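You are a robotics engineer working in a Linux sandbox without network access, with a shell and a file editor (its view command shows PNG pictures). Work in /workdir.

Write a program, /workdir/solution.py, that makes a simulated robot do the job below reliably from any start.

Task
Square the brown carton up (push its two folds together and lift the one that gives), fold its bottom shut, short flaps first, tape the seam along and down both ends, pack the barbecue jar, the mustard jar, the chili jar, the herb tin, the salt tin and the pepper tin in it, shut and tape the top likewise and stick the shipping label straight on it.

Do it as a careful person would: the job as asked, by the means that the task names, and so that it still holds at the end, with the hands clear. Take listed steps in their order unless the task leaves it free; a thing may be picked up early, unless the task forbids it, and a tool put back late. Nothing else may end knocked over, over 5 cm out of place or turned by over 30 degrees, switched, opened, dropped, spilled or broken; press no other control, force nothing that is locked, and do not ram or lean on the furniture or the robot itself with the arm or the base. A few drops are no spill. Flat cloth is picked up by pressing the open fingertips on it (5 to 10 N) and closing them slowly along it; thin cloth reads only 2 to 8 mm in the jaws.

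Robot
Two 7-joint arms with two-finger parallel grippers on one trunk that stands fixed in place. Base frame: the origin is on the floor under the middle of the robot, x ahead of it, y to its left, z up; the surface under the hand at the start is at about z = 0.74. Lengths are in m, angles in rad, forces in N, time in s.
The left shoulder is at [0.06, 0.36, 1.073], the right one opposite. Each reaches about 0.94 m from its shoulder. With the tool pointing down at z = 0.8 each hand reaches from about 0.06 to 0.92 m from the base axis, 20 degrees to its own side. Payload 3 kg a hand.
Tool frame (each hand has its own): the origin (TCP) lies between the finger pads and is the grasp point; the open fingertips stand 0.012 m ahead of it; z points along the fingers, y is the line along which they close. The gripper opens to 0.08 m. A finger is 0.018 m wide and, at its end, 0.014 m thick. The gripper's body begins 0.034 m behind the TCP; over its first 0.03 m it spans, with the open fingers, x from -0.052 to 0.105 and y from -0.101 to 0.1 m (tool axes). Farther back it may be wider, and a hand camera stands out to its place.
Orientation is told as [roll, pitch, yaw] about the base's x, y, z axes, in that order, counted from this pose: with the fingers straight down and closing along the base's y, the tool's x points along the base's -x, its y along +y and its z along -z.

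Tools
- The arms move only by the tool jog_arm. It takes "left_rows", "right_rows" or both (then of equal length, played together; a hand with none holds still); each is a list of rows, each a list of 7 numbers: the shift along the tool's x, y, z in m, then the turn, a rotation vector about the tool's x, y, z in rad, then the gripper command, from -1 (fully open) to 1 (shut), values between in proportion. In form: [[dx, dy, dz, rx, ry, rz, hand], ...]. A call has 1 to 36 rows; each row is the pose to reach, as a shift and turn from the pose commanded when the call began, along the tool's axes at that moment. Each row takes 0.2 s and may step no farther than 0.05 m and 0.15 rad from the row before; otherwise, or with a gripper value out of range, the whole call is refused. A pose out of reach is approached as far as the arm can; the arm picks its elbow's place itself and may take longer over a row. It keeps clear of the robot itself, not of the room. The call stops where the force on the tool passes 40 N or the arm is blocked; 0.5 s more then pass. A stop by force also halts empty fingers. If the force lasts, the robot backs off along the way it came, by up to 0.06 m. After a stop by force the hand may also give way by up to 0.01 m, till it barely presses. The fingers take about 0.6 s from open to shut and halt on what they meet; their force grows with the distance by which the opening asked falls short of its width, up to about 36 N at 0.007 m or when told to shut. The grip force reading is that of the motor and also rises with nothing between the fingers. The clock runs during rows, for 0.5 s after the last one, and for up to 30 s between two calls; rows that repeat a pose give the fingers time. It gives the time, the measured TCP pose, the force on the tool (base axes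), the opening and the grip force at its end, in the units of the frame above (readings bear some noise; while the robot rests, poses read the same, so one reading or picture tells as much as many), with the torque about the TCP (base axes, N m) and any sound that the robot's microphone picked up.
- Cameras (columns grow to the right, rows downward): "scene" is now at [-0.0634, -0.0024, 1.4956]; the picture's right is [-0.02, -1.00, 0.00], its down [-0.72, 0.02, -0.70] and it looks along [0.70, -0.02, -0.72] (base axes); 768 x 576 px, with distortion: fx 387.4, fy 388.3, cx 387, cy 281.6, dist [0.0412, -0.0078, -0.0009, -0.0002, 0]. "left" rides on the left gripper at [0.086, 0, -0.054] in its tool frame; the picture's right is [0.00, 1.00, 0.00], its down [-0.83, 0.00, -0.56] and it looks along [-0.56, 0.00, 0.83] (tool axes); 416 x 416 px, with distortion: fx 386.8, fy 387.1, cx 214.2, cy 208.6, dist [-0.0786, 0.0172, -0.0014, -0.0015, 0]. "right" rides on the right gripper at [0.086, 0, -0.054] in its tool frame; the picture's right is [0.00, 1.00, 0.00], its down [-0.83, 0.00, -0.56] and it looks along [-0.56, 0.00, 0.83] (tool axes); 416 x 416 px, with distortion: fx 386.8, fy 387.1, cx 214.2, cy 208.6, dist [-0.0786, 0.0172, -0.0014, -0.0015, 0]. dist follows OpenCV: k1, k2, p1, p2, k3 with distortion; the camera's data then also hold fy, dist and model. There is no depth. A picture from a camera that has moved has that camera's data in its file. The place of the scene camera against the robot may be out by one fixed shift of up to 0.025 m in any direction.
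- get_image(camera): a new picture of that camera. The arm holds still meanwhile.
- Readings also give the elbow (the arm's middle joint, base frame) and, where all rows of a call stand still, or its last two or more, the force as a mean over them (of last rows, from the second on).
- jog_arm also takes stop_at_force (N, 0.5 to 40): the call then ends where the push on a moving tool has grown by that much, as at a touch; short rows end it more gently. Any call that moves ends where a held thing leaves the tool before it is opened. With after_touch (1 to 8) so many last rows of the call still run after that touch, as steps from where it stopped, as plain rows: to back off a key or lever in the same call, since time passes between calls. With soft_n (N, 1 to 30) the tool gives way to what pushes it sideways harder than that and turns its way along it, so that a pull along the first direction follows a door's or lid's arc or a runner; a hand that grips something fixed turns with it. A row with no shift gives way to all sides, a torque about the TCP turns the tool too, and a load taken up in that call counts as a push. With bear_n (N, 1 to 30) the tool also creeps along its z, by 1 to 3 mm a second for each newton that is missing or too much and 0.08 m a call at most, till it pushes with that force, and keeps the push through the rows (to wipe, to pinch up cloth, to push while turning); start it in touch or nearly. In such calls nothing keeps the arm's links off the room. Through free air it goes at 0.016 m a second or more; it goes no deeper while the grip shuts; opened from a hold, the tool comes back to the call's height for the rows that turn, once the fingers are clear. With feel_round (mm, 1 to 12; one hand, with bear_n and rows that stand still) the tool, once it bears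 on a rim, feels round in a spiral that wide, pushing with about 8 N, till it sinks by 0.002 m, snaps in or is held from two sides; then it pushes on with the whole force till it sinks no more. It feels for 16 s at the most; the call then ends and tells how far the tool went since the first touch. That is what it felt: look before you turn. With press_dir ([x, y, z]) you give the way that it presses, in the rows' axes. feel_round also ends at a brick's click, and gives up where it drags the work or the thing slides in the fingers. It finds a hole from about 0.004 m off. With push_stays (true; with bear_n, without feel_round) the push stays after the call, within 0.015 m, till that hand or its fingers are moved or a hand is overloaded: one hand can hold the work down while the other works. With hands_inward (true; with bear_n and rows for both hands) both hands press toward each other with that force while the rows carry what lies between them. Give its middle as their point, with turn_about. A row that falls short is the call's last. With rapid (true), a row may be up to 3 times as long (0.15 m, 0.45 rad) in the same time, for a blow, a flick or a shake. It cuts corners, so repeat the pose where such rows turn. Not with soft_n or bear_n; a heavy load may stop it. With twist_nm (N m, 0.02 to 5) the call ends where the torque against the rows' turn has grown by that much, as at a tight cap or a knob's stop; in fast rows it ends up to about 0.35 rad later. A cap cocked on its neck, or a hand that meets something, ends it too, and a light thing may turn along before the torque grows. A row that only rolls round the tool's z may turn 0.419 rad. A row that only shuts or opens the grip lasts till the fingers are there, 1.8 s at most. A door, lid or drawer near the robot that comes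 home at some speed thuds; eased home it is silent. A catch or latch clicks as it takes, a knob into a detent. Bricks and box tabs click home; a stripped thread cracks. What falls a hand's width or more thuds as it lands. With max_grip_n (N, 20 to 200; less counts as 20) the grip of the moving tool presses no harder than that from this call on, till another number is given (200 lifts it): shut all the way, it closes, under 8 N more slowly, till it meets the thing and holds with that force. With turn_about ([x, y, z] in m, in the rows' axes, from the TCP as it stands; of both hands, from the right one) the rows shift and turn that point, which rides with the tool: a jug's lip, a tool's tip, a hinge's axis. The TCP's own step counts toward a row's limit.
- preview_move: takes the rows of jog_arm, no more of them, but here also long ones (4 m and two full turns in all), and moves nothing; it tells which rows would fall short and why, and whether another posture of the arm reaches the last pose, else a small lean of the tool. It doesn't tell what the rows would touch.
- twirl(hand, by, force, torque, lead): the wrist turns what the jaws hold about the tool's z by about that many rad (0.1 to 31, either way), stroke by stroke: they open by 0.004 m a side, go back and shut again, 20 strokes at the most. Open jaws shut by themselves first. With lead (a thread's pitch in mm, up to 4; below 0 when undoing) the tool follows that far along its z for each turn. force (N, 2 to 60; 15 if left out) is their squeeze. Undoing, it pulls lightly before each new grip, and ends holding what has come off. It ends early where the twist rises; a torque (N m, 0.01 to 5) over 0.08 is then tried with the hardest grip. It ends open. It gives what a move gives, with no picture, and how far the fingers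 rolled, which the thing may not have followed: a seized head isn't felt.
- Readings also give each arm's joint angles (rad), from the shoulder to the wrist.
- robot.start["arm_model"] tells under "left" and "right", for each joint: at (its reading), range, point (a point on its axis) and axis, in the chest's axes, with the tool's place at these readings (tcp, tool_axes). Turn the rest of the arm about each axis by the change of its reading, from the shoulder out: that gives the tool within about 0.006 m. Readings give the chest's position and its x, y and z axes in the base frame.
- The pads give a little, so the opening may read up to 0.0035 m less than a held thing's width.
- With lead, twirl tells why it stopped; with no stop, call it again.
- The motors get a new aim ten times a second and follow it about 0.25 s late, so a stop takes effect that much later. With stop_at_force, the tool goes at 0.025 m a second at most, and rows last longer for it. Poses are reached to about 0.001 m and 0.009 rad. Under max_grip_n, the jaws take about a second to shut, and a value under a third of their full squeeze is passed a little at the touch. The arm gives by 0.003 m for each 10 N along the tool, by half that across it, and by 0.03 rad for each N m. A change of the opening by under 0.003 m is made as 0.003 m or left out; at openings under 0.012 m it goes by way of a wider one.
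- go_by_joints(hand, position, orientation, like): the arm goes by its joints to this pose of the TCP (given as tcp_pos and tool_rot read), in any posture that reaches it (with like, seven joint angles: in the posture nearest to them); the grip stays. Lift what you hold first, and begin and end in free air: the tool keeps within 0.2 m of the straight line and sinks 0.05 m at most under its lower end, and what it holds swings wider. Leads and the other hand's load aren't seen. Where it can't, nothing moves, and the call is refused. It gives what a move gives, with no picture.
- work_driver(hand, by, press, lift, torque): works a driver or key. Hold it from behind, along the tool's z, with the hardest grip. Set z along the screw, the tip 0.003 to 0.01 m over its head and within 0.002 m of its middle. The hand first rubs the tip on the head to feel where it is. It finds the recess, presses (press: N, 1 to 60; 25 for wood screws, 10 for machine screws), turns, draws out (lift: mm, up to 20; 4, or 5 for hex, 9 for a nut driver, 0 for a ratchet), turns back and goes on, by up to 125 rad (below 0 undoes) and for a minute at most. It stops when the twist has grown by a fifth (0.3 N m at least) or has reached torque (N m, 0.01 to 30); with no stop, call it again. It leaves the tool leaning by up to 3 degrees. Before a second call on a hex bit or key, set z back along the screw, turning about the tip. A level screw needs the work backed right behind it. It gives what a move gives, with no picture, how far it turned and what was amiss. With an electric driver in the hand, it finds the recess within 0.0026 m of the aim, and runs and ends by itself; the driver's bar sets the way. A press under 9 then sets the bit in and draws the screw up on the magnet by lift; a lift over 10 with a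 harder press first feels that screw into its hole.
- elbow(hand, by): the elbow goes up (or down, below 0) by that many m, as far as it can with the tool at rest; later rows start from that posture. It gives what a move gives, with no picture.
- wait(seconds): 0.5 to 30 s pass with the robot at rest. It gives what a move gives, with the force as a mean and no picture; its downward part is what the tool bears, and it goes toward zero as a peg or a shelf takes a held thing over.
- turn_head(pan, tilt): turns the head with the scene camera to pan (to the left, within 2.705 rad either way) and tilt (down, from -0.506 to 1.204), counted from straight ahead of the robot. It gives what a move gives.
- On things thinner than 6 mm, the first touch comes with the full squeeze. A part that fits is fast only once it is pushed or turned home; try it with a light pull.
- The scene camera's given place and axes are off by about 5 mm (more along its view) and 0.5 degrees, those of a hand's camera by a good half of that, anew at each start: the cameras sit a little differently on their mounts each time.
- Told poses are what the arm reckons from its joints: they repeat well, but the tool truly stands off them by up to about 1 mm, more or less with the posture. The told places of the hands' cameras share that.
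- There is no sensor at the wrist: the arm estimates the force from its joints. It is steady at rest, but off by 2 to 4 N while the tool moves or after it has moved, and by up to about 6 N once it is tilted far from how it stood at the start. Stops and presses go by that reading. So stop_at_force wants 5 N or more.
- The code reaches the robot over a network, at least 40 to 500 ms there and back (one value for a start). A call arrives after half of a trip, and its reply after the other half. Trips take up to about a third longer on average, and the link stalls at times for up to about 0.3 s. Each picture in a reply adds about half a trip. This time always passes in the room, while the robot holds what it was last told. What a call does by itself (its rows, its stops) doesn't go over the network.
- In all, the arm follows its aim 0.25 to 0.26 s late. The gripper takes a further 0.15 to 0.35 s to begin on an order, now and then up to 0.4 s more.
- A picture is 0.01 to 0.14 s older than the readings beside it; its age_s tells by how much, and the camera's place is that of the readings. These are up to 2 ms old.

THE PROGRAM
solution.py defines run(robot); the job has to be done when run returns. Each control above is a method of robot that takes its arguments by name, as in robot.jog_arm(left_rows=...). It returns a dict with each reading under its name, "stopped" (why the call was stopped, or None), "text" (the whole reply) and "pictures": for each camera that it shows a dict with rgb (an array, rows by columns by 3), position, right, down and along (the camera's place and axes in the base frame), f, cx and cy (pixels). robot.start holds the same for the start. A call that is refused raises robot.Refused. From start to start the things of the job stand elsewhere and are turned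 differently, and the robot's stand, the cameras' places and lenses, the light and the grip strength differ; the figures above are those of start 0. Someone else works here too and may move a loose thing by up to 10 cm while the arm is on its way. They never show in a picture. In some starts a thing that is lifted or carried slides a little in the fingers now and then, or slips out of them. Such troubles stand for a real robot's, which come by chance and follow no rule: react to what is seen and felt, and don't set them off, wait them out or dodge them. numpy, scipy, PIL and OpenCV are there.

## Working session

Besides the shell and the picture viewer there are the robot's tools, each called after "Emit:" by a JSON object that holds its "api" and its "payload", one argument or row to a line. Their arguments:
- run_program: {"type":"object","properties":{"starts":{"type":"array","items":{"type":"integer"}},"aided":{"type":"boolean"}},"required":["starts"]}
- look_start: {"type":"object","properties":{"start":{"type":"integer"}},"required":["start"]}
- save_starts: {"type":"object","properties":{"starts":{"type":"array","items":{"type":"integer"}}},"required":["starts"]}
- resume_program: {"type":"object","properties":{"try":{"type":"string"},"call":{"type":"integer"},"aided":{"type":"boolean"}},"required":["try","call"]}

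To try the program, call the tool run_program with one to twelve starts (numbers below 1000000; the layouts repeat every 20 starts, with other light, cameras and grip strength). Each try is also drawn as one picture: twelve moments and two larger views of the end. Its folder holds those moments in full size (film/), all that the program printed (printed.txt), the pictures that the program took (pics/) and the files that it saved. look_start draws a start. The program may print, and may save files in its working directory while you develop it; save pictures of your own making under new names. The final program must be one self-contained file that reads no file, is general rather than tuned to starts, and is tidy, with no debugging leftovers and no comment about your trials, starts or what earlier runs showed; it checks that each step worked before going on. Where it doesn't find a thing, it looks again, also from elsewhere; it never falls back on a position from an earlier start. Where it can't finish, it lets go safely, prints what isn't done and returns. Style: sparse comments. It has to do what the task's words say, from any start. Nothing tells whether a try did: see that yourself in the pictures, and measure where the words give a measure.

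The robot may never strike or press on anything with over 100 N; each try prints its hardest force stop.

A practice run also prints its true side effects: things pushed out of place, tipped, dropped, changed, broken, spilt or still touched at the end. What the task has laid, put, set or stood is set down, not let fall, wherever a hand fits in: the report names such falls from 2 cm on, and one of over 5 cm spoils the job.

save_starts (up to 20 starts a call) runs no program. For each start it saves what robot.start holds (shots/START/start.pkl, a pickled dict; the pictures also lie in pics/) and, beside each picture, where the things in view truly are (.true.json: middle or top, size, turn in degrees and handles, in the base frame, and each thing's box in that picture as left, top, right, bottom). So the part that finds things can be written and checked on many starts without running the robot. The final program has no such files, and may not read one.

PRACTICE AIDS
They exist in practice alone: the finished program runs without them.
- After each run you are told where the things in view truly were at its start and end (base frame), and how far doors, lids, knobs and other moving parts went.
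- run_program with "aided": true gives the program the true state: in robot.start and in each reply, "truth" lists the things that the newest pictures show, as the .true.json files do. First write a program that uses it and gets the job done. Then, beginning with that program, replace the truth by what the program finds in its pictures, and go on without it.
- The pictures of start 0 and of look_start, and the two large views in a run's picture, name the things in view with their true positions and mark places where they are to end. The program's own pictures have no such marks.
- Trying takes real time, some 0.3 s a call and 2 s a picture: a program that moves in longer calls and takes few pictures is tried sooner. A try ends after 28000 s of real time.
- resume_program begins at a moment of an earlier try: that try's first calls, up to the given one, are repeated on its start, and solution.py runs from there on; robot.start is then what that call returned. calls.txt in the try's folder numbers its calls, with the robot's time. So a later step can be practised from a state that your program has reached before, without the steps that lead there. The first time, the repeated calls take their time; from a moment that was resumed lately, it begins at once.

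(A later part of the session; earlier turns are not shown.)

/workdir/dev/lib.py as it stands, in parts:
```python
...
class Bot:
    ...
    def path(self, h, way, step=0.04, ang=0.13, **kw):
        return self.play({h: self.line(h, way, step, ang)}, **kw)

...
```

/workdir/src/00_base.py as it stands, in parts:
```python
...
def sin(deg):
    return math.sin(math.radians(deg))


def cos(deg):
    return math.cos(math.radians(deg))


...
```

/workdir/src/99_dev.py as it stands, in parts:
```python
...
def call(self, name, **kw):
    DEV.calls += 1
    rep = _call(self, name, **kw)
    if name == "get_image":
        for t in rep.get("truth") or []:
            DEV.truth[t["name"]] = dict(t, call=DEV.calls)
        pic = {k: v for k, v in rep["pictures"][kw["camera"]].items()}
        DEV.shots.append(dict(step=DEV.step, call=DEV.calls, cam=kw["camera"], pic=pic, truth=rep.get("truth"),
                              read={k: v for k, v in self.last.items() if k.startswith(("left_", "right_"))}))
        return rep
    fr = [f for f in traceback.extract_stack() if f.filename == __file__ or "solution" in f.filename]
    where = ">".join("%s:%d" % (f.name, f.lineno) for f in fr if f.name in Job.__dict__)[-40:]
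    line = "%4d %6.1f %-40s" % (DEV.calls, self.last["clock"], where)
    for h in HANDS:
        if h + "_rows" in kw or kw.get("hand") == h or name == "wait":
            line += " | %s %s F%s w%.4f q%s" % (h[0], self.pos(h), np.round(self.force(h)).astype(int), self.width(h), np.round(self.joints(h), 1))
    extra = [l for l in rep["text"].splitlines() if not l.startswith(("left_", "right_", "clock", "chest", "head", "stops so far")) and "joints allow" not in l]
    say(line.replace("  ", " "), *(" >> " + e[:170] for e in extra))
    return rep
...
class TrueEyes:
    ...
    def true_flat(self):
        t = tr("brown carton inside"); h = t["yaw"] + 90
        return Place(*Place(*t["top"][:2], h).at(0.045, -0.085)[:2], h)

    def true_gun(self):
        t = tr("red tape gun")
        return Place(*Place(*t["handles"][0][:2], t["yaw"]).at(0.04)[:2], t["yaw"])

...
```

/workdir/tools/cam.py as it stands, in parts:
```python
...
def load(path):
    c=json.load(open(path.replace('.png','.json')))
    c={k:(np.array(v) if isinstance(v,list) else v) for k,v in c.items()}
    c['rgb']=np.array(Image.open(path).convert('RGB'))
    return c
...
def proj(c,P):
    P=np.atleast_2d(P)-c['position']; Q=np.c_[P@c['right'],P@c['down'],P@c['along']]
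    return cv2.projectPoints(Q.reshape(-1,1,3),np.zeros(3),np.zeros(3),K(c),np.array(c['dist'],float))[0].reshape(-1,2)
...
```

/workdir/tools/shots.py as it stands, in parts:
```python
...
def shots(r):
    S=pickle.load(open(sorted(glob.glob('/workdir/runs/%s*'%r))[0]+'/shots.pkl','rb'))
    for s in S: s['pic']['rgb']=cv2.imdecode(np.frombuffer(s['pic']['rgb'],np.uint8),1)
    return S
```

```bash
cd /workdir
cat > tools/data.py <<'E'
import pickle,glob,json,numpy as np
def start(s):
    S=pickle.load(open('/workdir/shots/%d/start.pkl'%s,'rb')); T={}
    for f in glob.glob('/workdir/shots/%d/pics/*.true.json'%s):
        d=json.load(open(f))
        for t in (d if isinstance(d,list) else d['things']):
            if 'scene' in f or t['name'] not in T: T[t['name']]=dict(t,scene='scene' in f)
    return S,T
E
python3 - <<'E'
import sys; sys.path.insert(0,'tools'); from data import *; from cam import *
from collections import defaultdict
np.set_printoptions(precision=2,suppress=True,linewidth=200)
C=defaultdict(list); W=[]
for s in range(20):
    S,T=start(s); c=S['pictures']['scene']; im=cv2.GaussianBlur(np.asarray(c['rgb']).astype(np.float32),(0,0),1)
    f=np.array(T['brown carton inside']['top'][:2])
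    g=np.mgrid[-0.1:0.25:0.01,-0.45:0.35:0.01].reshape(2,-1).T+f
    uv=proj(c,np.c_[g,np.full(len(g),.74)]).round().astype(int); px=im[uv[:,1].clip(0,575),uv[:,0].clip(0,767)]
    b=px.sum(1); w=np.median(px[(b>np.percentile(b,65))&(b<np.percentile(b,95))],0); W.append(np.r_[w,c['f']])
    def put(n,p):
        u,v=proj(c,np.array(p))[0].round().astype(int); q=im[v,u]/w; C[n].append([np.log(q[0]/q[1]),np.log(q[2]/q[1]),q.max()])
    for n,t in T.items():
        if not t['scene']: continue
        if n.endswith(('jar','tin')):
            x0,y0,x1,y1=t['box']; u,v=int((x0+x1)/2),int(y0+(y1-y0)*.3); q=im[v,u]/w; C[n].append([np.log(q[0]/q[1]),np.log(q[2]/q[1]),q.max()])
        if n=='brown carton back top flap': put('carton',t['centre'])
        if n=='red tape gun':
            h=np.radians(t['yaw']); d=np.array([np.cos(h),np.sin(h),0]); l=np.array([-d[1],d[0],0]); G=np.array(t['handles'][0])+.04*d
            put('hub',G+.089*d+.027*l+[0,0,.029]); put('roll',G+.05*d+.027*l+[0,0,0.01]); put('handle',G-.04*d+[0,0,.015])
    put('floor',[0.5,0,0])
print(np.percentile(W,[0,50,100],axis=0))
for n,v in C.items(): print(n.ljust(13),len(v),*np.percentile(v,[0,15,50,85,100],axis=0).T)
E
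python3 - <<'E'
import sys; sys.path.insert(0,'/workdir/tools'); from shots import *
from PIL import Image
im=Image.new('RGB',(1536,1152))
for k,r in enumerate(('053_start4','053_start6','053_start9','047_start11')):
    im.paste(Image.fromarray(shots(r)[0]['pic']['rgb']),(768*(k%2),576*(k//2)))
im.save('/workdir/v/a.png')
E
```

```text
[[157.22 145.68 129.77 285.3 ]
 [203.56 191.34 168.9  316.1 ]
 [253.12 247.   232.13 389.2 ]]
barbecue jar  20 [0.4  0.44 0.5  0.54 0.63] [-0.11 -0.09 -0.08 -0.06 -0.03] [0.38 0.39 0.41 0.43 0.45]
mustard jar   20 [0.17 0.21 0.22 0.23 0.23] [-1.47 -1.35 -1.3  -1.24 -1.18] [0.97 1.01 1.04 1.07 1.09]
chili jar     20 [0.99 1.02 1.04 1.07 1.18] [-0.28 -0.23 -0.2  -0.17 -0.16] [0.74 0.77 0.83 0.9  0.92]
herb tin      20 [-0.63 -0.62 -0.58 -0.54 -0.51] [-0.5  -0.45 -0.43 -0.41 -0.37] [0.46 0.5  0.53 0.57 0.59]
salt tin      20 [-0.51 -0.5  -0.46 -0.43 -0.39] [0.54 0.56 0.57 0.59 0.59] [0.73 0.8  0.83 0.87 0.89]
pepper tin    20 [-0.01  0.    0.01  0.02  0.08] [-0.07  0.    0.03  0.04  0.07] [0.26 0.27 0.29 0.31 0.31]
hub           7 [0.89 1.   1.02 1.13 1.18] [-0.25 -0.17 -0.12 -0.09 -0.08] [0.68 0.72 0.79 0.84 0.85]
roll          7 [0.4  0.41 0.43 0.44 0.45] [-0.8  -0.77 -0.7  -0.64 -0.62] [0.41 0.52 0.56 0.63 0.64]
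handle        7 [0.75 0.82 0.97 0.99 0.99] [-0.12 -0.12 -0.09 -0.08 -0.08] [0.67 0.73 0.82 0.85 0.86]
carton        19 [0.19 0.19 0.21 0.21 0.22] [-0.33 -0.32 -0.31 -0.3  -0.29] [0.66 0.68 0.72 0.74 0.81]
floor         20 [0.21 0.28 0.36 0.39 0.41] [-0.39 -0.26 -0.21 -0.14 -0.12] [0.23 0.25 0.28 0.38 0.54]
```

View /workdir/v/a.png

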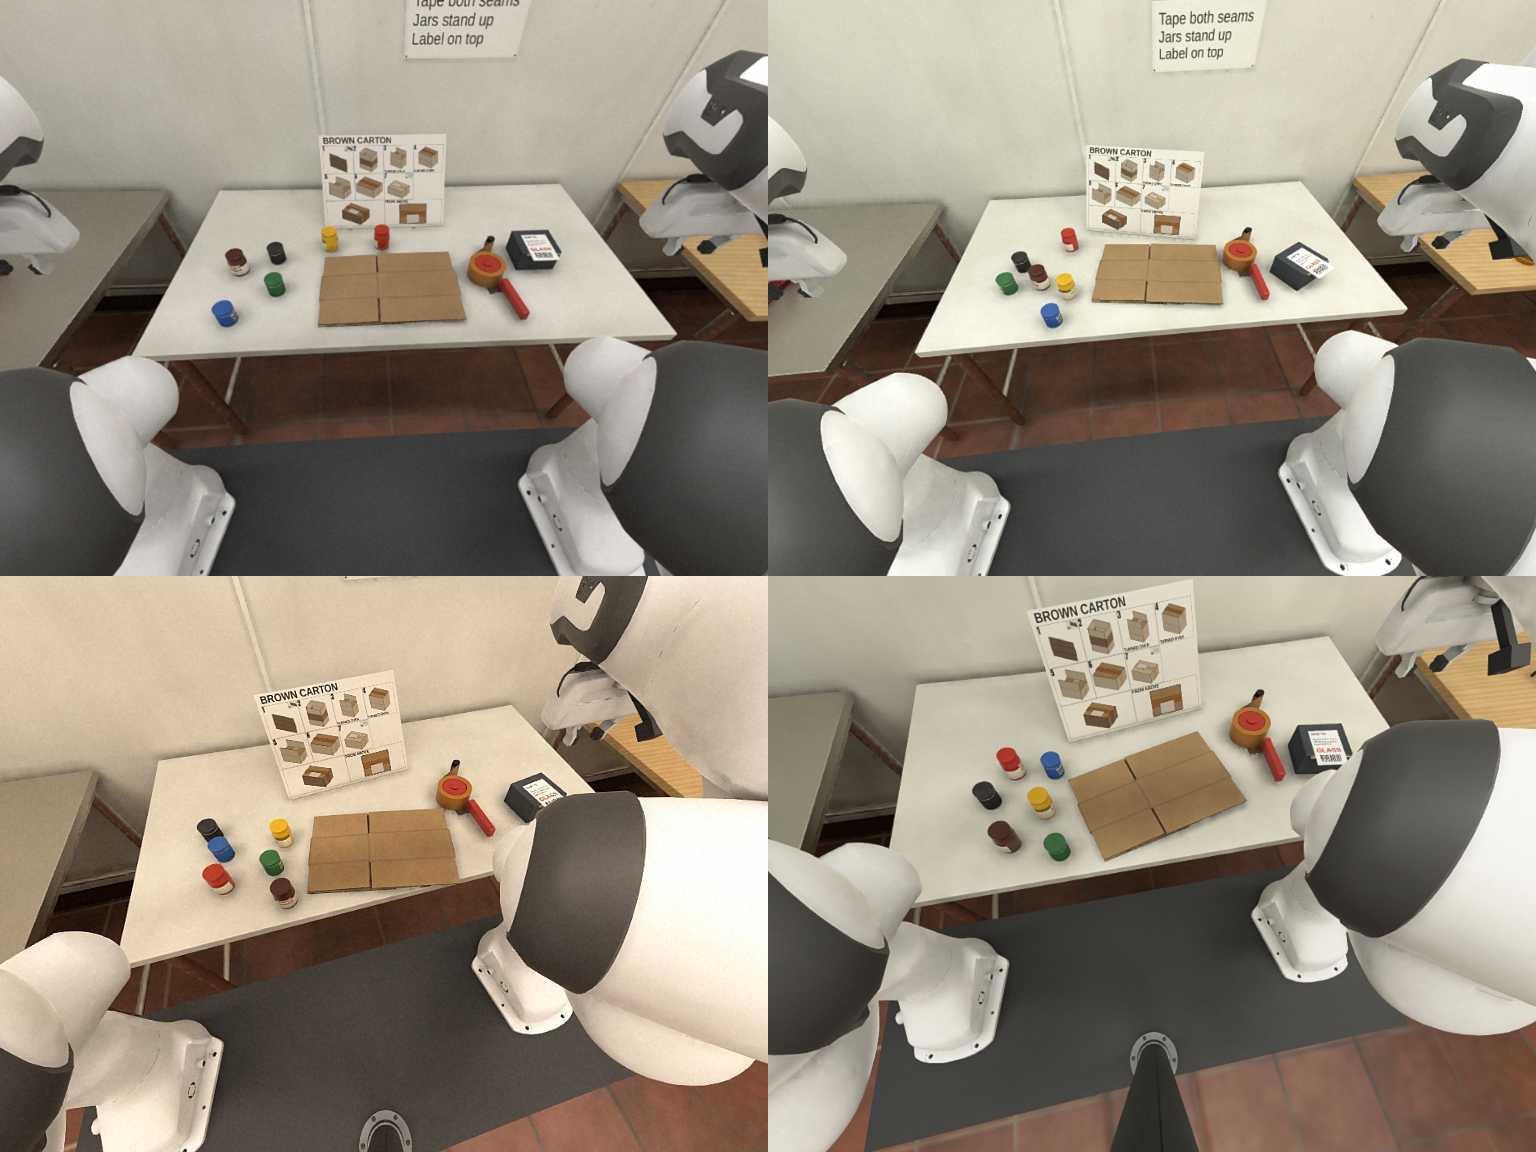

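```bash
cd /workdir && python3 - <<'E'
import sys; sys.path.insert(0,'/workdir/tools'); from shots import *
from PIL import Image
np.set_printoptions(precision=2,suppress=True,linewidth=200)
for r in ('053_start4','053_start9'):
  S=shots(r)
  for cam in ('left','right'):
    W=[]
    for s in S:
        if s['cam']!=cam: continue
        px=s['pic']['rgb'].reshape(-1,3).astype(float); b=px.min(1); lo,hi=np.percentile(b,[82,97]); W.append(np.median(px[(b>=lo)&(b<=hi)],0))
    W=np.array(W); print(r,cam,W[:,1].astype(int),'\n',np.percentile(np.log(W[:,[0,2]]/W[:,1:2]),[0,20,50,80,100],axis=0).T)
S=[s for s in shots('053_start6') if s.get('what') in ('flat','tube','box','label')]
print([(i,s['step'][:9],s['what']) for i,s in enumerate(S)][::2])
im=Image.new('RGB',(312*5,312*3))
for k,i in enumerate((0,1,2,4,5,6,7,8,10,11,12,15,17,19,-3)): im.paste(Image.fromarray(S[i]['pic']['rgb']).rotate(180).resize((312,312)),(312*(k%5),312*(k//5)))
im.save('/workdir/v/a.png')
E
```

```text
053_start4 left [187 185 177 164 177 185 174 194 185 177 177 179 169 159 187 122 152 169 162 120 185 126 182 117 181 112 158 173 198 178 202 170] 
 [[ 0.03  0.03  0.03  0.04  0.21]
 [-0.34 -0.1  -0.09 -0.09 -0.08]]
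053_start4 right [183 199 189 193 203 177 186 201 198 191 205 188 183 179 195 186 180 185 178 168 190 191 200 199 197 203 210 205] 
 [[ 0.04  0.04  0.04  0.04  0.05]
 [-0.09 -0.08 -0.08 -0.08 -0.07]]
053_start9 left [180 198 189 207 208 183 202 209 192 199 207 198 199 186 186 197 125 202 137 217 123 193 165 220 146 222 131 181 192 186 191 212 213] 
 [[ 0.06  0.07  0.07  0.08  0.23]
 [-0.39 -0.14 -0.13 -0.13 -0.11]]
053_start9 right [226 198 214 195 210 205 199 213 210 209 206 201 202 201 191 176 190 198 193 179 211 226 211 225 210 201 212 223] 
 [[ 0.04  0.05  0.06  0.06  0.06]
 [-0.13 -0.13 -0.13 -0.12 -0.12]]
[(0, 'find the ', 'flat'), (2, 'square th', 'flat'), (4, 'stand the', 'tube'), (6, 'stand the', 'box'), (8, 'fold the ', 'box'), (10, 'fold the ', 'box'), (12, 'tape the ', 'box'), (14, 'turn the ', 'box'), (16, 'open the ', 'box'), (18, 'open the ', 'box'), (20, 'pack the ', 'box'), (22, 'pack the ', 'box'), (24, 'pack the ', 'box'), (26, 'fold the ', 'box'), (28, 'fold the ', 'box'), (30, 'fold the ', 'box'), (32, 'stick the', 'box'), (34, 'stick the', 'label'), (36, 'stick the', 'box')]
```

View /workdir/v/a.png

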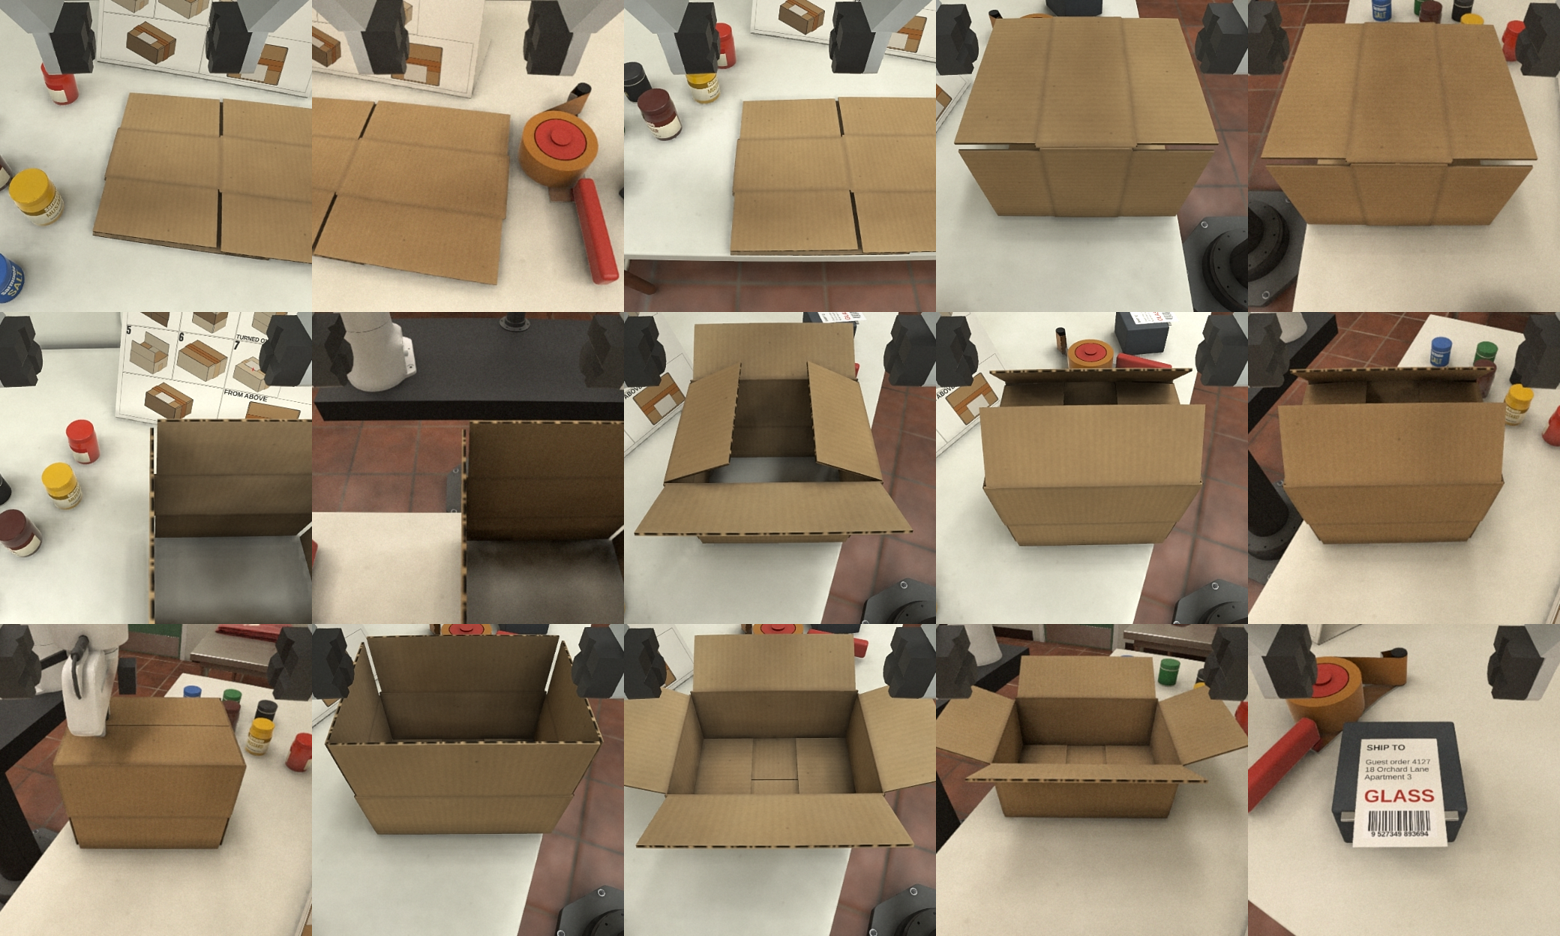

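```bash
cd /workdir && wc -l src/*.py && cat src/00_base.py src/10_bot.py
```

```text
  102 src/00_base.py
  206 src/10_bot.py
   98 src/20_poses.py
   79 src/35_tape.py
  484 src/40_job.py
    6 src/90_run.py
  169 src/99_dev.py
 1144 total
"""Erects, tapes, packs, shuts and labels a carton with two arms."""
import math

import cv2
import numpy as np
from scipy.spatial.transform import Rotation, Slerp

HANDS = ("left", "right")
X, Y, Z = np.eye(3)
OUTWARD = {"left": Y, "right": -Y}
ELBOW = 0.2  # third joint of the plain posture
TOOL_DOWN = np.diag([-1.0, 1.0, -1.0])
OPEN, SHUT = 0.08, 0.0
TIP, PAD = 0.011, 0.009  # TCP to the finger's end; half a finger's width
HAND_POINTS = np.array([(x, y * s, z) for s in (1, -1) for x, y, z in (
    *((x, y, z) for x in (-0.01, 0.01) for y, z in ((0.038, 0.011), (0.052, 0.011), (0.064, -0.018))),
    *((x, y, -0.035) for x in (-0.025, 0.025) for y in (0.04, 0.07, 0.1)),
    (-0.052, 0.016, -0.045), (0.074, 0.02, -0.05), (0.108, 0.02, -0.05))])

TABLE = 0.74
CARD, FLAP, WALL = 0.0037, 0.083, 0.101
HALF_L, HALF_W = 0.12, 0.085  # the carton's inside
FOLD = HALF_L + HALF_W
UPRIGHT, UPTURNED = 0.1052, 0.1897  # height of the shut end that faces up
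ITEMS = {"barbecue jar": 0.074, "mustard jar": 0.074, "chili jar": 0.074,
         "herb tin": 0.058, "salt tin": 0.058, "pepper tin": 0.058}
ROLLER, ROLLER_R = np.array([-0.193, -0.034, 0.0]), 0.012  # from the grasp on the gun's handle, in tool axes
GUN_MID = 0.029
LABEL_L, LABEL_W, FEEDER = 0.114, 0.076, 0.075


class Trouble(Exception):
    pass


def vec(*a):
    return np.array(a, float)


def norm(v):
    return float(np.linalg.norm(v))


def unit(v):
    return np.asarray(v, float) / norm(v)


def sin(deg):
    return math.sin(math.radians(deg))


def cos(deg):
    return math.cos(math.radians(deg))


def turn(axis, deg):
    return Rotation.from_rotvec(unit(axis) * math.radians(deg)).as_matrix()


def rotvec(R):
    return Rotation.from_matrix(R).as_rotvec()


def axes(z, x):
    z = unit(z)
    x = unit(x - (x @ z) * z)
    return np.column_stack([x, np.cross(z, x), z])


def down(yaw=0.0):
    return turn(Z, yaw) @ TOOL_DOWN


def blend(keys, steps):
    """Tuples between the keys, no farther apart than steps; the first key is left out."""
    out = []
    for a, b in zip(keys, keys[1:]):
        a, b = np.array(a, float), np.array(b, float)
        n = max(1, math.ceil(np.max(np.abs(b - a) / steps) - 1e-6))
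        out += [a + (b - a) * k / n for k in range(1, n + 1)]
    return out


class Place:
    """A frame over the table: d ahead along the heading (degrees), side to its left, z from the height top."""

    def __init__(self, x, y, heading=0.0, top=0.0):
        self.x, self.y, self.heading, self.top = float(x), float(y), float(heading), top
        self.d, self.side = vec(cos(heading), sin(heading), 0), vec(-sin(heading), cos(heading), 0)

    def at(self, s=0.0, l=0.0, z=0.0):
        return vec(self.x, self.y, TABLE + self.top + z) + s * self.d + l * self.side

    def local(self, p):
        q = np.asarray(p, float)[..., :2] - (self.x, self.y)
        return q @ self.d[:2], q @ self.side[:2]

    def key(self):
        return self.x, self.y, self.heading

    def gap(self, other):
        return math.hypot(self.x - other.x, self.y - other.y)


class Arm:
    """Kinematics of one arm, in the base frame."""

    def __init__(self, start, hand):
        m = start["arm_model"][hand]
        chest, C = np.array(start["chest position"]), np.array(start["chest axes"]).T
        self.at, self.range = np.array(m["at"]), np.array(m["range"])
        self.point = np.array(m["point"]) @ C.T + chest
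        self.axis = np.array([unit(C @ a) for a in m["axis"]])
        self.tcp = C @ m["tcp"] + chest
        self.tool = Rotation.from_matrix(C @ np.array(m["tool_axes"]).T).as_matrix()
        self.cross = [np.cross(np.eye(3), a) for a in self.axis]

    def chain(self, q):
        R, t, points, lines = np.eye(3), np.zeros(3), [], []
        for p, a, K, d in zip(self.point, self.axis, self.cross, q - self.at):
            points.append(R @ p + t)
            lines.append(R @ a)
            S = np.eye(3) + math.sin(d) * K + (1 - math.cos(d)) * K @ K
            R, t = R @ S, R @ (p - S @ p) + t
        return R @ self.tcp + t, R @ self.tool, np.array(points), np.array(lines)

    def solve(self, p, R, q, rounds=40):
        """Joints for a pose, near q; the third one, which sets the elbow's place, stays as it is."""
        q = np.array(q, float)
        lo, hi = self.range.T + [[0.03], [-0.03]]
        lo[3] = 0.5  # a stretched elbow is singular
        for _ in range(rounds):
            pc, Rc, points, lines = self.chain(q)
            e = np.r_[p - pc, 0.3 * rotvec(R @ Rc.T)]
            if norm(e) < 3e-4:
                break
            J = np.vstack([np.cross(lines, pc - points).T, 0.3 * lines.T])
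            W = np.clip(np.minimum(q - lo, hi - q) / 0.4, 0.02, 1) * (np.arange(7) != 2)
            dq = W * (J.T @ np.linalg.solve((J * W) @ J.T + 1e-4 * np.eye(6), e))
            q = np.clip(q + dq * min(1, 0.3 / max(np.abs(dq).max(), 1e-9)), lo, hi)
        return q, norm(e)

    def margin(self, q):
        return np.min(np.minimum(q - self.range[:, 0], self.range[:, 1] - q))

    def unwind(self, q, elbow=ELBOW):
        """Postures of the same tool pose, from q on until the third joint is at elbow."""
        p, R = self.chain(q)[:2]
        way = [q]
        for third in np.linspace(q[2], elbow, math.ceil(abs(q[2] - elbow) / 0.1) + 1)[1:]:
            q, error = self.solve(p, R, q + vec(-1, 0, 1, 0, 0, 0, 0) * (third - q[2]), 15)
            if error > 0.002 or self.margin(q) < min(0.15, self.margin(way[0]) - 0.02):
                break
            way.append(q)
        return way

    def posture(self, p, R, elbow=ELBOW):
        def cost(q, e):
            return 100 * e + 0.3 * abs(q[4]) + 3 * max(0, 0.4 - self.margin(q))
        seeds = ((0, 0), (0, -2.2), (0, 1.6), (1.2, 0.6), (1.2, -1.8), (-1.2, 0.6), (-1.2, -1.8), (2.3, -1), (2.3, 1))
        return min((self.solve(p, R, [0.1, 0.2, elbow, 2.1, q5, 1.1, q7]) for q5, q7 in seeds), key=lambda r: cost(*r))[0]


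class Bot:
    """Moves the hands through base-frame poses (position, axes, opening); a missing part stays as it is."""

    def __init__(self, robot):
        self.robot, self.last = robot, robot.start
        self.arm = {h: Arm(robot.start, h) for h in HANDS}
        self.p, self.R, self.w = {}, {}, {h: self.width(h) for h in HANDS}
        self.sounds = ""
        self.sync(*HANDS)

    def call(self, name, **kw):
        reply = getattr(self.robot, name)(**kw)
        if "left_tcp_pos" in reply:
            self.last = reply
        self.sounds += "".join(line for line in reply["text"].splitlines() if "heard" in line)
        return reply

    def heard(self, sound):
        found, self.sounds = sound in self.sounds, ""
        return found

    def pos(self, h):
        return np.array(self.last[h + "_tcp_pos"], float)

    def rot(self, h):
        return Rotation.from_euler("xyz", self.last[h + "_tool_rot"]).as_matrix() @ TOOL_DOWN

    def joints(self, h):
        return np.array(self.last[h + "_joint angles"], float)

    def force(self, h):
        return np.array(self.last[h + "_contact_force"], float)

    def width(self, h):
        return self.last[h + "_grip_width"]

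    def sync(self, *hands):
        for h in hands:
            self.p[h], self.R[h] = self.pos(h), self.rot(h)

    def wait(self, seconds):
        self.call("wait", seconds=seconds)

    def play(self, paths, may_stop=False, **kw):
        """Runs one pose a row; tells whether the move was stopped."""
        n = max(map(len, paths.values()))
        paths = {h: list(path) + [path[-1]] * (n - len(path)) for h, path in paths.items()}
        for i in range(0, n, 36):
            rows = {h + "_rows": [[*(self.R[h].T @ (p - self.p[h])).tolist(), *rotvec(self.R[h].T @ R).tolist(),
                                   float(np.clip(1 - 2 * w / OPEN, -1, 1))] for p, R, w in path[i:i + 36]]
                    for h, path in paths.items()}
            reply = self.call("jog_arm", **rows, **kw)
            for h, path in paths.items():
                self.p[h], self.R[h], self.w[h] = path[i:i + 36][-1]
            if reply["stopped"] or "out of reach" in reply["text"]:
                self.sync(*paths)
                if not may_stop:
                    raise Trouble("a move fell short (%s)" % (reply["stopped"] or "out of reach"))
                return True
        return False

    def line(self, h, way, step, angle):
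        p0, R0, w0 = self.p[h], self.R[h], self.w[h]
        rows = []
        for pose in way if isinstance(way, list) else [way]:
            pose = pose if isinstance(pose, tuple) else (pose,)
            p, R, w = (new if new is not None else old for new, old in zip(pose + (None, None), (p0, R0, w0)))
            rv = rotvec(R0.T @ R)
            n = max(1, math.ceil(norm(p - p0) / step), math.ceil(norm(rv) / angle))
            rows += [(p0 + (p - p0) * k / n, R0 @ Rotation.from_rotvec(rv * k / n).as_matrix(), w) for k in range(1, n + 1)]
            p0, R0, w0 = p, R, w
        return rows

    def go(self, left=None, right=None, step=0.04, angle=0.13, **kw):
        """Straight lines to a pose or through a list of poses."""
        ways = {h: way for h, way in zip(HANDS, (left, right)) if way is not None}
        return self.play({h: self.line(h, way, step, angle) for h, way in ways.items()}, **kw)

    def shift(self, left=None, right=None, **kw):
        return self.go(*(None if by is None else self.p[h] + by for h, by in zip(HANDS, (left, right))), **kw)

    def grip(self, left=None, right=None, **kw):
        return self.go(*(None if w is None else [(None, None, w)] * 2 for w in (left, right)), **kw)

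    def rise(self, z, hands=HANDS):
        low = {h: np.r_[self.p[h][:2], z] for h in hands if self.p[h][2] < z - 0.005}
        if low:
            self.go(**low)

    def swing(self, h, p, R, w):
        """Rows on a straight line, turning the way the joints would."""
        arm = self.arm[h]
        q0, q1 = arm.unwind(self.joints(h))[-1], arm.posture(p, R)
        f = np.linspace(0, 1, 9)
        Rs = [self.R[h]] + [arm.chain(q0 + (q1 - q0) * s)[1] for s in f[1:-1]] + [R]
        stride = norm(p - self.p[h]) / 8 / 0.045
        cost = np.r_[0, np.cumsum([max(stride, norm(rotvec(a.T @ b)) / 0.14, 1e-3) for a, b in zip(Rs, Rs[1:])])]
        t = np.minimum(np.linspace(0, cost[-1], math.ceil(cost[-1]) + 1)[1:], cost[-1])
        turns = Slerp(cost, Rotation.from_matrix(Rs))(t).as_matrix()
        return [(self.p[h] + (p - self.p[h]) * s, Rk, w) for s, Rk in zip(np.interp(t, cost, f), turns)]

    def travel(self, left=None, right=None):
        """Through free air to poses that may be turned a long way; the hands keep apart while they turn."""
        goals = {h: (*goal, self.w[h])[:3] for h, goal in zip(HANDS, (left, right)) if goal is not None}

        def spread(p):
            lack = max(0.0, 0.3 - (p["left"][1] - p["right"][1]))
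            return {h: p[h] + OUTWARD[h] * lack / len(goals) for h in goals} if lack > 0.01 else None

        start, end = spread(self.p), spread({**self.p, **{h: goal[0] for h, goal in goals.items()}})
        if start:
            self.go(**start)
        self.play({h: self.swing(h, end[h] if end else p, R, w) for h, (p, R, w) in goals.items()})
        for h in goals:
            self.settle(h)
        self.sync(*goals)
        self.go(**goals)

    def by_joints(self, h, p, R, q):
        self.call("go_by_joints", hand=h, position=p.tolist(), like=q.tolist(),
                  orientation=Rotation.from_matrix(R @ TOOL_DOWN).as_euler("xyz").tolist())
        self.sync(h)

    def settle(self, h, elbow=ELBOW, slack=4):
        """Brings an elbow that has drifted back, in short steps so that the tool stays put."""
        way, p, R = self.arm[h].unwind(self.joints(h), elbow), self.p[h], self.R[h]
        if len(way) > slack:
            for k in np.linspace(0, len(way) - 1, math.ceil((len(way) - 1) / 6) + 1)[1:]:
                self.by_joints(h, p, R, way[round(k)])

    def elbows_up(self):
        for h in HANDS:
            _, shoulder, _, elbow, wrist = self.arm[h].chain(self.joints(h))[2][:5]
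            line = unit(wrist - shoulder)
            if unit(np.cross(line, elbow - shoulder)) @ unit(np.cross(line, Z)) < cos(25):
                self.call("elbow", hand=h, by=0.3)

    def repose(self, h, p, R, elbow=ELBOW):
        self.by_joints(h, p, R, self.arm[h].posture(p, R, elbow))

    def bear(self, h, force, stays=False):
        """Presses straight down from a touch."""
        self.play({h: [(self.p[h], self.R[h], self.w[h])] * 4}, bear_n=force,
                  press_dir=(self.R[h].T @ -Z).tolist(), push_stays=stays)
        self.sync(h)
```

```bash
cd /workdir && cat src/20_poses.py src/35_tape.py
```

```text
def raised(pose, by):
    return (pose[0] + Z * by, *pose[1:])


def moved(pose, by):
    return (pose[0] + by, *pose[1:])


def fingers(tips, inward, lean, w=SHUT):
    """Fingers down, the camera outward, the hand leaning outward; tips is the middle of their ends."""
    R = axes(inward * sin(lean) - Z * cos(lean), -inward)
    return tips - R[:, 2] * TIP, R, w


def on_flap(hinge, inward, deg, r, lean, inside=False):
    """Shut fingers r from the hinge of a flap that is folded deg inward."""
    along, outer = Z * cos(deg) + inward * sin(deg), Z * sin(deg) - inward * cos(deg)
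    R = fingers(hinge, inward, lean)[1]
    corner = PAD * abs(R[:, 0] @ outer)
    if inside:
        tips = hinge + r * along - outer * corner
    elif deg >= -lean:
        tips = hinge + r * along + outer * (CARD + corner)
    else:  # the flap's edge rides on the fingers' side
        tips = hinge + FLAP * along + outer * CARD + R[:, 0] * PAD + R[:, 2] * (FLAP - r)
    return fingers(tips, inward, lean)


def hinges(box, kind):
    """Hinge and inward direction of the left hand's flap and of the right hand's."""
    if kind == "long":
        return [(box.at(0, s * HALF_W, -CARD), -s * box.side) for s in (1, -1)]
    return [(box.at(s * HALF_L, 0, -0.0072), -s * box.d) for s in (1, -1)]


def flap_arc(hinge, keys, inside=False):
    return [on_flap(*hinge, *k, inside) for k in [keys[0]] + blend(keys, (6, 0.01, 6))]


def squaring(flat, deg, press=0.0, firm=1.0):
    """Both hands while the flat carton's walls stand at deg: the left one backs the fold that stays down."""
    u = -flat.side
    wall, out = u * cos(deg) + Z * sin(deg), u * sin(deg) - Z * cos(deg)
    squeeze = firm * np.interp(deg, [2, 6, 12, 25, 40, 80], [0.015, 0.015, 0.008, 0.004, 0.002, 0.0])
    fold = flat.at(0, FOLD - np.interp(deg, [2, 70], [0, 0.11]), CARD)

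    lean = np.interp(deg, [42, 72], [0, 27])
    p, R, _ = fingers(fold + Z * (0.017 * sin(lean)), u, lean)
    p = p + R[:, 0] * PAD
    overlap = max((p + R @ corner - fold) @ out + CARD for corner in (vec(-PAD, 0, TIP), vec(-0.052, 0, -0.045)))
    left = p + u * (squeeze - (overlap / sin(deg) if deg > 50 else CARD * sin(deg))), R, 0.05

    lean = np.interp(deg, [20, 95], [8.6, 49])
    off = CARD * max(sin(lean), sin(deg - lean)) + 0.007 * max(0, sin(deg - lean - 90))
    p, R, _ = fingers(fold + u * (2 * HALF_L - squeeze) + wall * (2 * HALF_W - press), -u, -lean)
    return left, (p + R[:, 0] * (PAD + off) + R[:, 2] * np.interp(deg, [2, 20], [0.0045, 0.006]), R, 0.05)


def pinching(middle, across, half, roll, tilt, w):
    """Level hands with their fingertips on opposite walls, wrists raised; across points from left to right."""
    poses = []
    for z in (across, -across):
        R = turn(across, roll) @ axes(z, Z) @ turn(Y, -tilt * cos(roll))
        poses.append((middle - z * (half + PAD * abs(sin(tilt * cos(roll)))) - R[:, 2] * TIP, R, w))
    return poses


def gun_pose(box, s, z, rise):
    """The gun with its roller at (s, z) over the seam and its handle rise degrees above the way back."""
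    R = axes(box.side, Z * sin(rise) - box.d * cos(rise))
    return box.at(s, 0, z) - R @ ROLLER, R, SHUT


def slot(name):
    """Jars stand in a row on the left, tins on the right; the middle ones come last."""
    k = list(ITEMS).index(name)
    return (-0.077, 0.077, 0.0)[k % 3], (0.044, -0.030)[k // 3]


def packing_lean(name):
    """Over the left row the hand leans so that its camera clears the flap."""
    return -20 if slot(name)[1] > 0 else 0


def packing(box, name, depth):
    """The hand sets an item down; at the ends it rolls inward to clear the wall, and the item rights itself."""
    s, l = slot(name)
    roll = np.sign(s) * (12 if "jar" in name else 15)
    up = Z * cos(roll) - box.d * sin(roll)
    foot = box.at(s, l, (0.0072 if s else CARD) - box.top) + Z * 0.025 * abs(sin(roll))
    return foot + up * (ITEMS[name] - depth), axes(-up, box.side) @ turn(Y, -packing_lean(name))


def label_pose(p, heading, pitch, w):
    ahead = vec(cos(heading), sin(heading), 0)
    return p, axes(ahead * cos(pitch) - Z * sin(pitch), np.cross(Z, ahead)), w


class TapeRun:
    """One strip: up the far wall, back along the seam and down the near wall.

    A key is (s, z, rise, force, facing): the roller's place, the handle's rise, the push and the degrees by
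    which the pressed face's normal is turned from up. The faces are placed by the force that they give."""

    END = HALF_L + CARD
    TAIL = 0.046

    def __init__(self, bot, box):
        self.bot, self.box = bot, box
        self.proud = {90: 0.0, 0: 0.0, -90: 0.0}
        self.key = self.free = None

    def normal(self, facing):
        return Z * cos(facing) + self.box.d * sin(facing)

    def give(self, rise, facing):
        lever = np.cross(gun_pose(self.box, 0, 0, rise)[1] @ ROLLER, self.normal(facing))
        return 0.0004 + 0.0004 * abs(sin(facing)) + 0.03 * norm(lever) ** 2

    def pose(self, s, z, rise, force, facing):
        s += np.interp(s, [-0.1, 0.1], [-self.proud[-90], self.proud[90]])
        return moved(gun_pose(self.box, s, z + self.proud[0], rise), -self.normal(facing) * force * self.give(rise, facing))

    def roll(self, *keys):
        self.bot.play({"right": [self.pose(*k) for k in blend([self.key, *keys], (0.008, 0.006, 3, 2, 23))]})
        self.key = keys[-1]

    def settle(self, slack=1.8):
        _, _, rise, force, facing = self.key
        for _ in range(6):
            felt = (self.bot.force("right") - self.free) @ self.normal(facing)
            if abs(felt - force) < slack:
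                return
            self.proud[facing] += np.clip(0.8 * (felt - force) * self.give(rise, facing), -0.005, 0.005)
            self.roll(self.key)
        raise Trouble("the roller doesn't find the carton")

    def start(self):
        bot, wall = self.bot, self.END + ROLLER_R
        self.key = (wall + 0.012, -self.TAIL, 88, 0, 90)
        bot.travel(right=self.pose(wall + 0.012, 0.03, 85, 0, 90))
        bot.settle("right", 0.0, 1)  # turns the shoulder out of the handle's way
        bot.go(right=self.pose(*self.key), step=0.02)
        self.free = bot.force("right")
        self.roll((wall, -self.TAIL, 90, 5, 90))
        self.settle(2.8)
        self.roll((wall, -0.002, 90, 5, 90), (wall - 0.01, ROLLER_R + 0.002, 88, 0, 45), (self.END - 0.009, ROLLER_R + 0.002, 84, 0, 0))
        self.free = np.r_[self.free[:2], min(self.free[2], bot.force("right")[2])]
        self.roll((self.END - 0.009, ROLLER_R, 84, 7, 0))
        self.settle()
        self.roll((self.END - 0.03, ROLLER_R, 80, 7, 0))
        self.settle()

    def along(self):
        for s, rise in ((0.085, 58), (0.02, 48), (-0.05, 44), (0.015 - self.END, 42)):
            self.roll((s, ROLLER_R, rise, 7, 0))
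            self.settle()

    def finish(self):
        """The roller comes off the edge before it presses again; it would wedge on it otherwise."""
        bot, wall = self.bot, -self.END - ROLLER_R
        self.roll((-self.END, ROLLER_R, 38, 7, 0), (wall - 0.003, 0.002, 30, 0, -45), (wall - 0.007, -0.012, 25, 0, -90))
        self.free = bot.force("right")
        self.roll((wall, -0.012, 25, 6, -90))
        self.settle()
        for z in (-0.03, -self.TAIL):
            self.roll((wall, z, 24, 7, -90))
            self.settle()
        bot.heard("snap")
        for rise in (46, 52, 57, 62):
            self.roll((wall, -self.TAIL, rise, 5, -90))
            if bot.heard("snap"):
                break
        p = bot.p["right"] - self.box.d * 0.025
        bot.go(right=[p, p - self.box.side * 0.05 + Z * 0.11], step=0.025)
```

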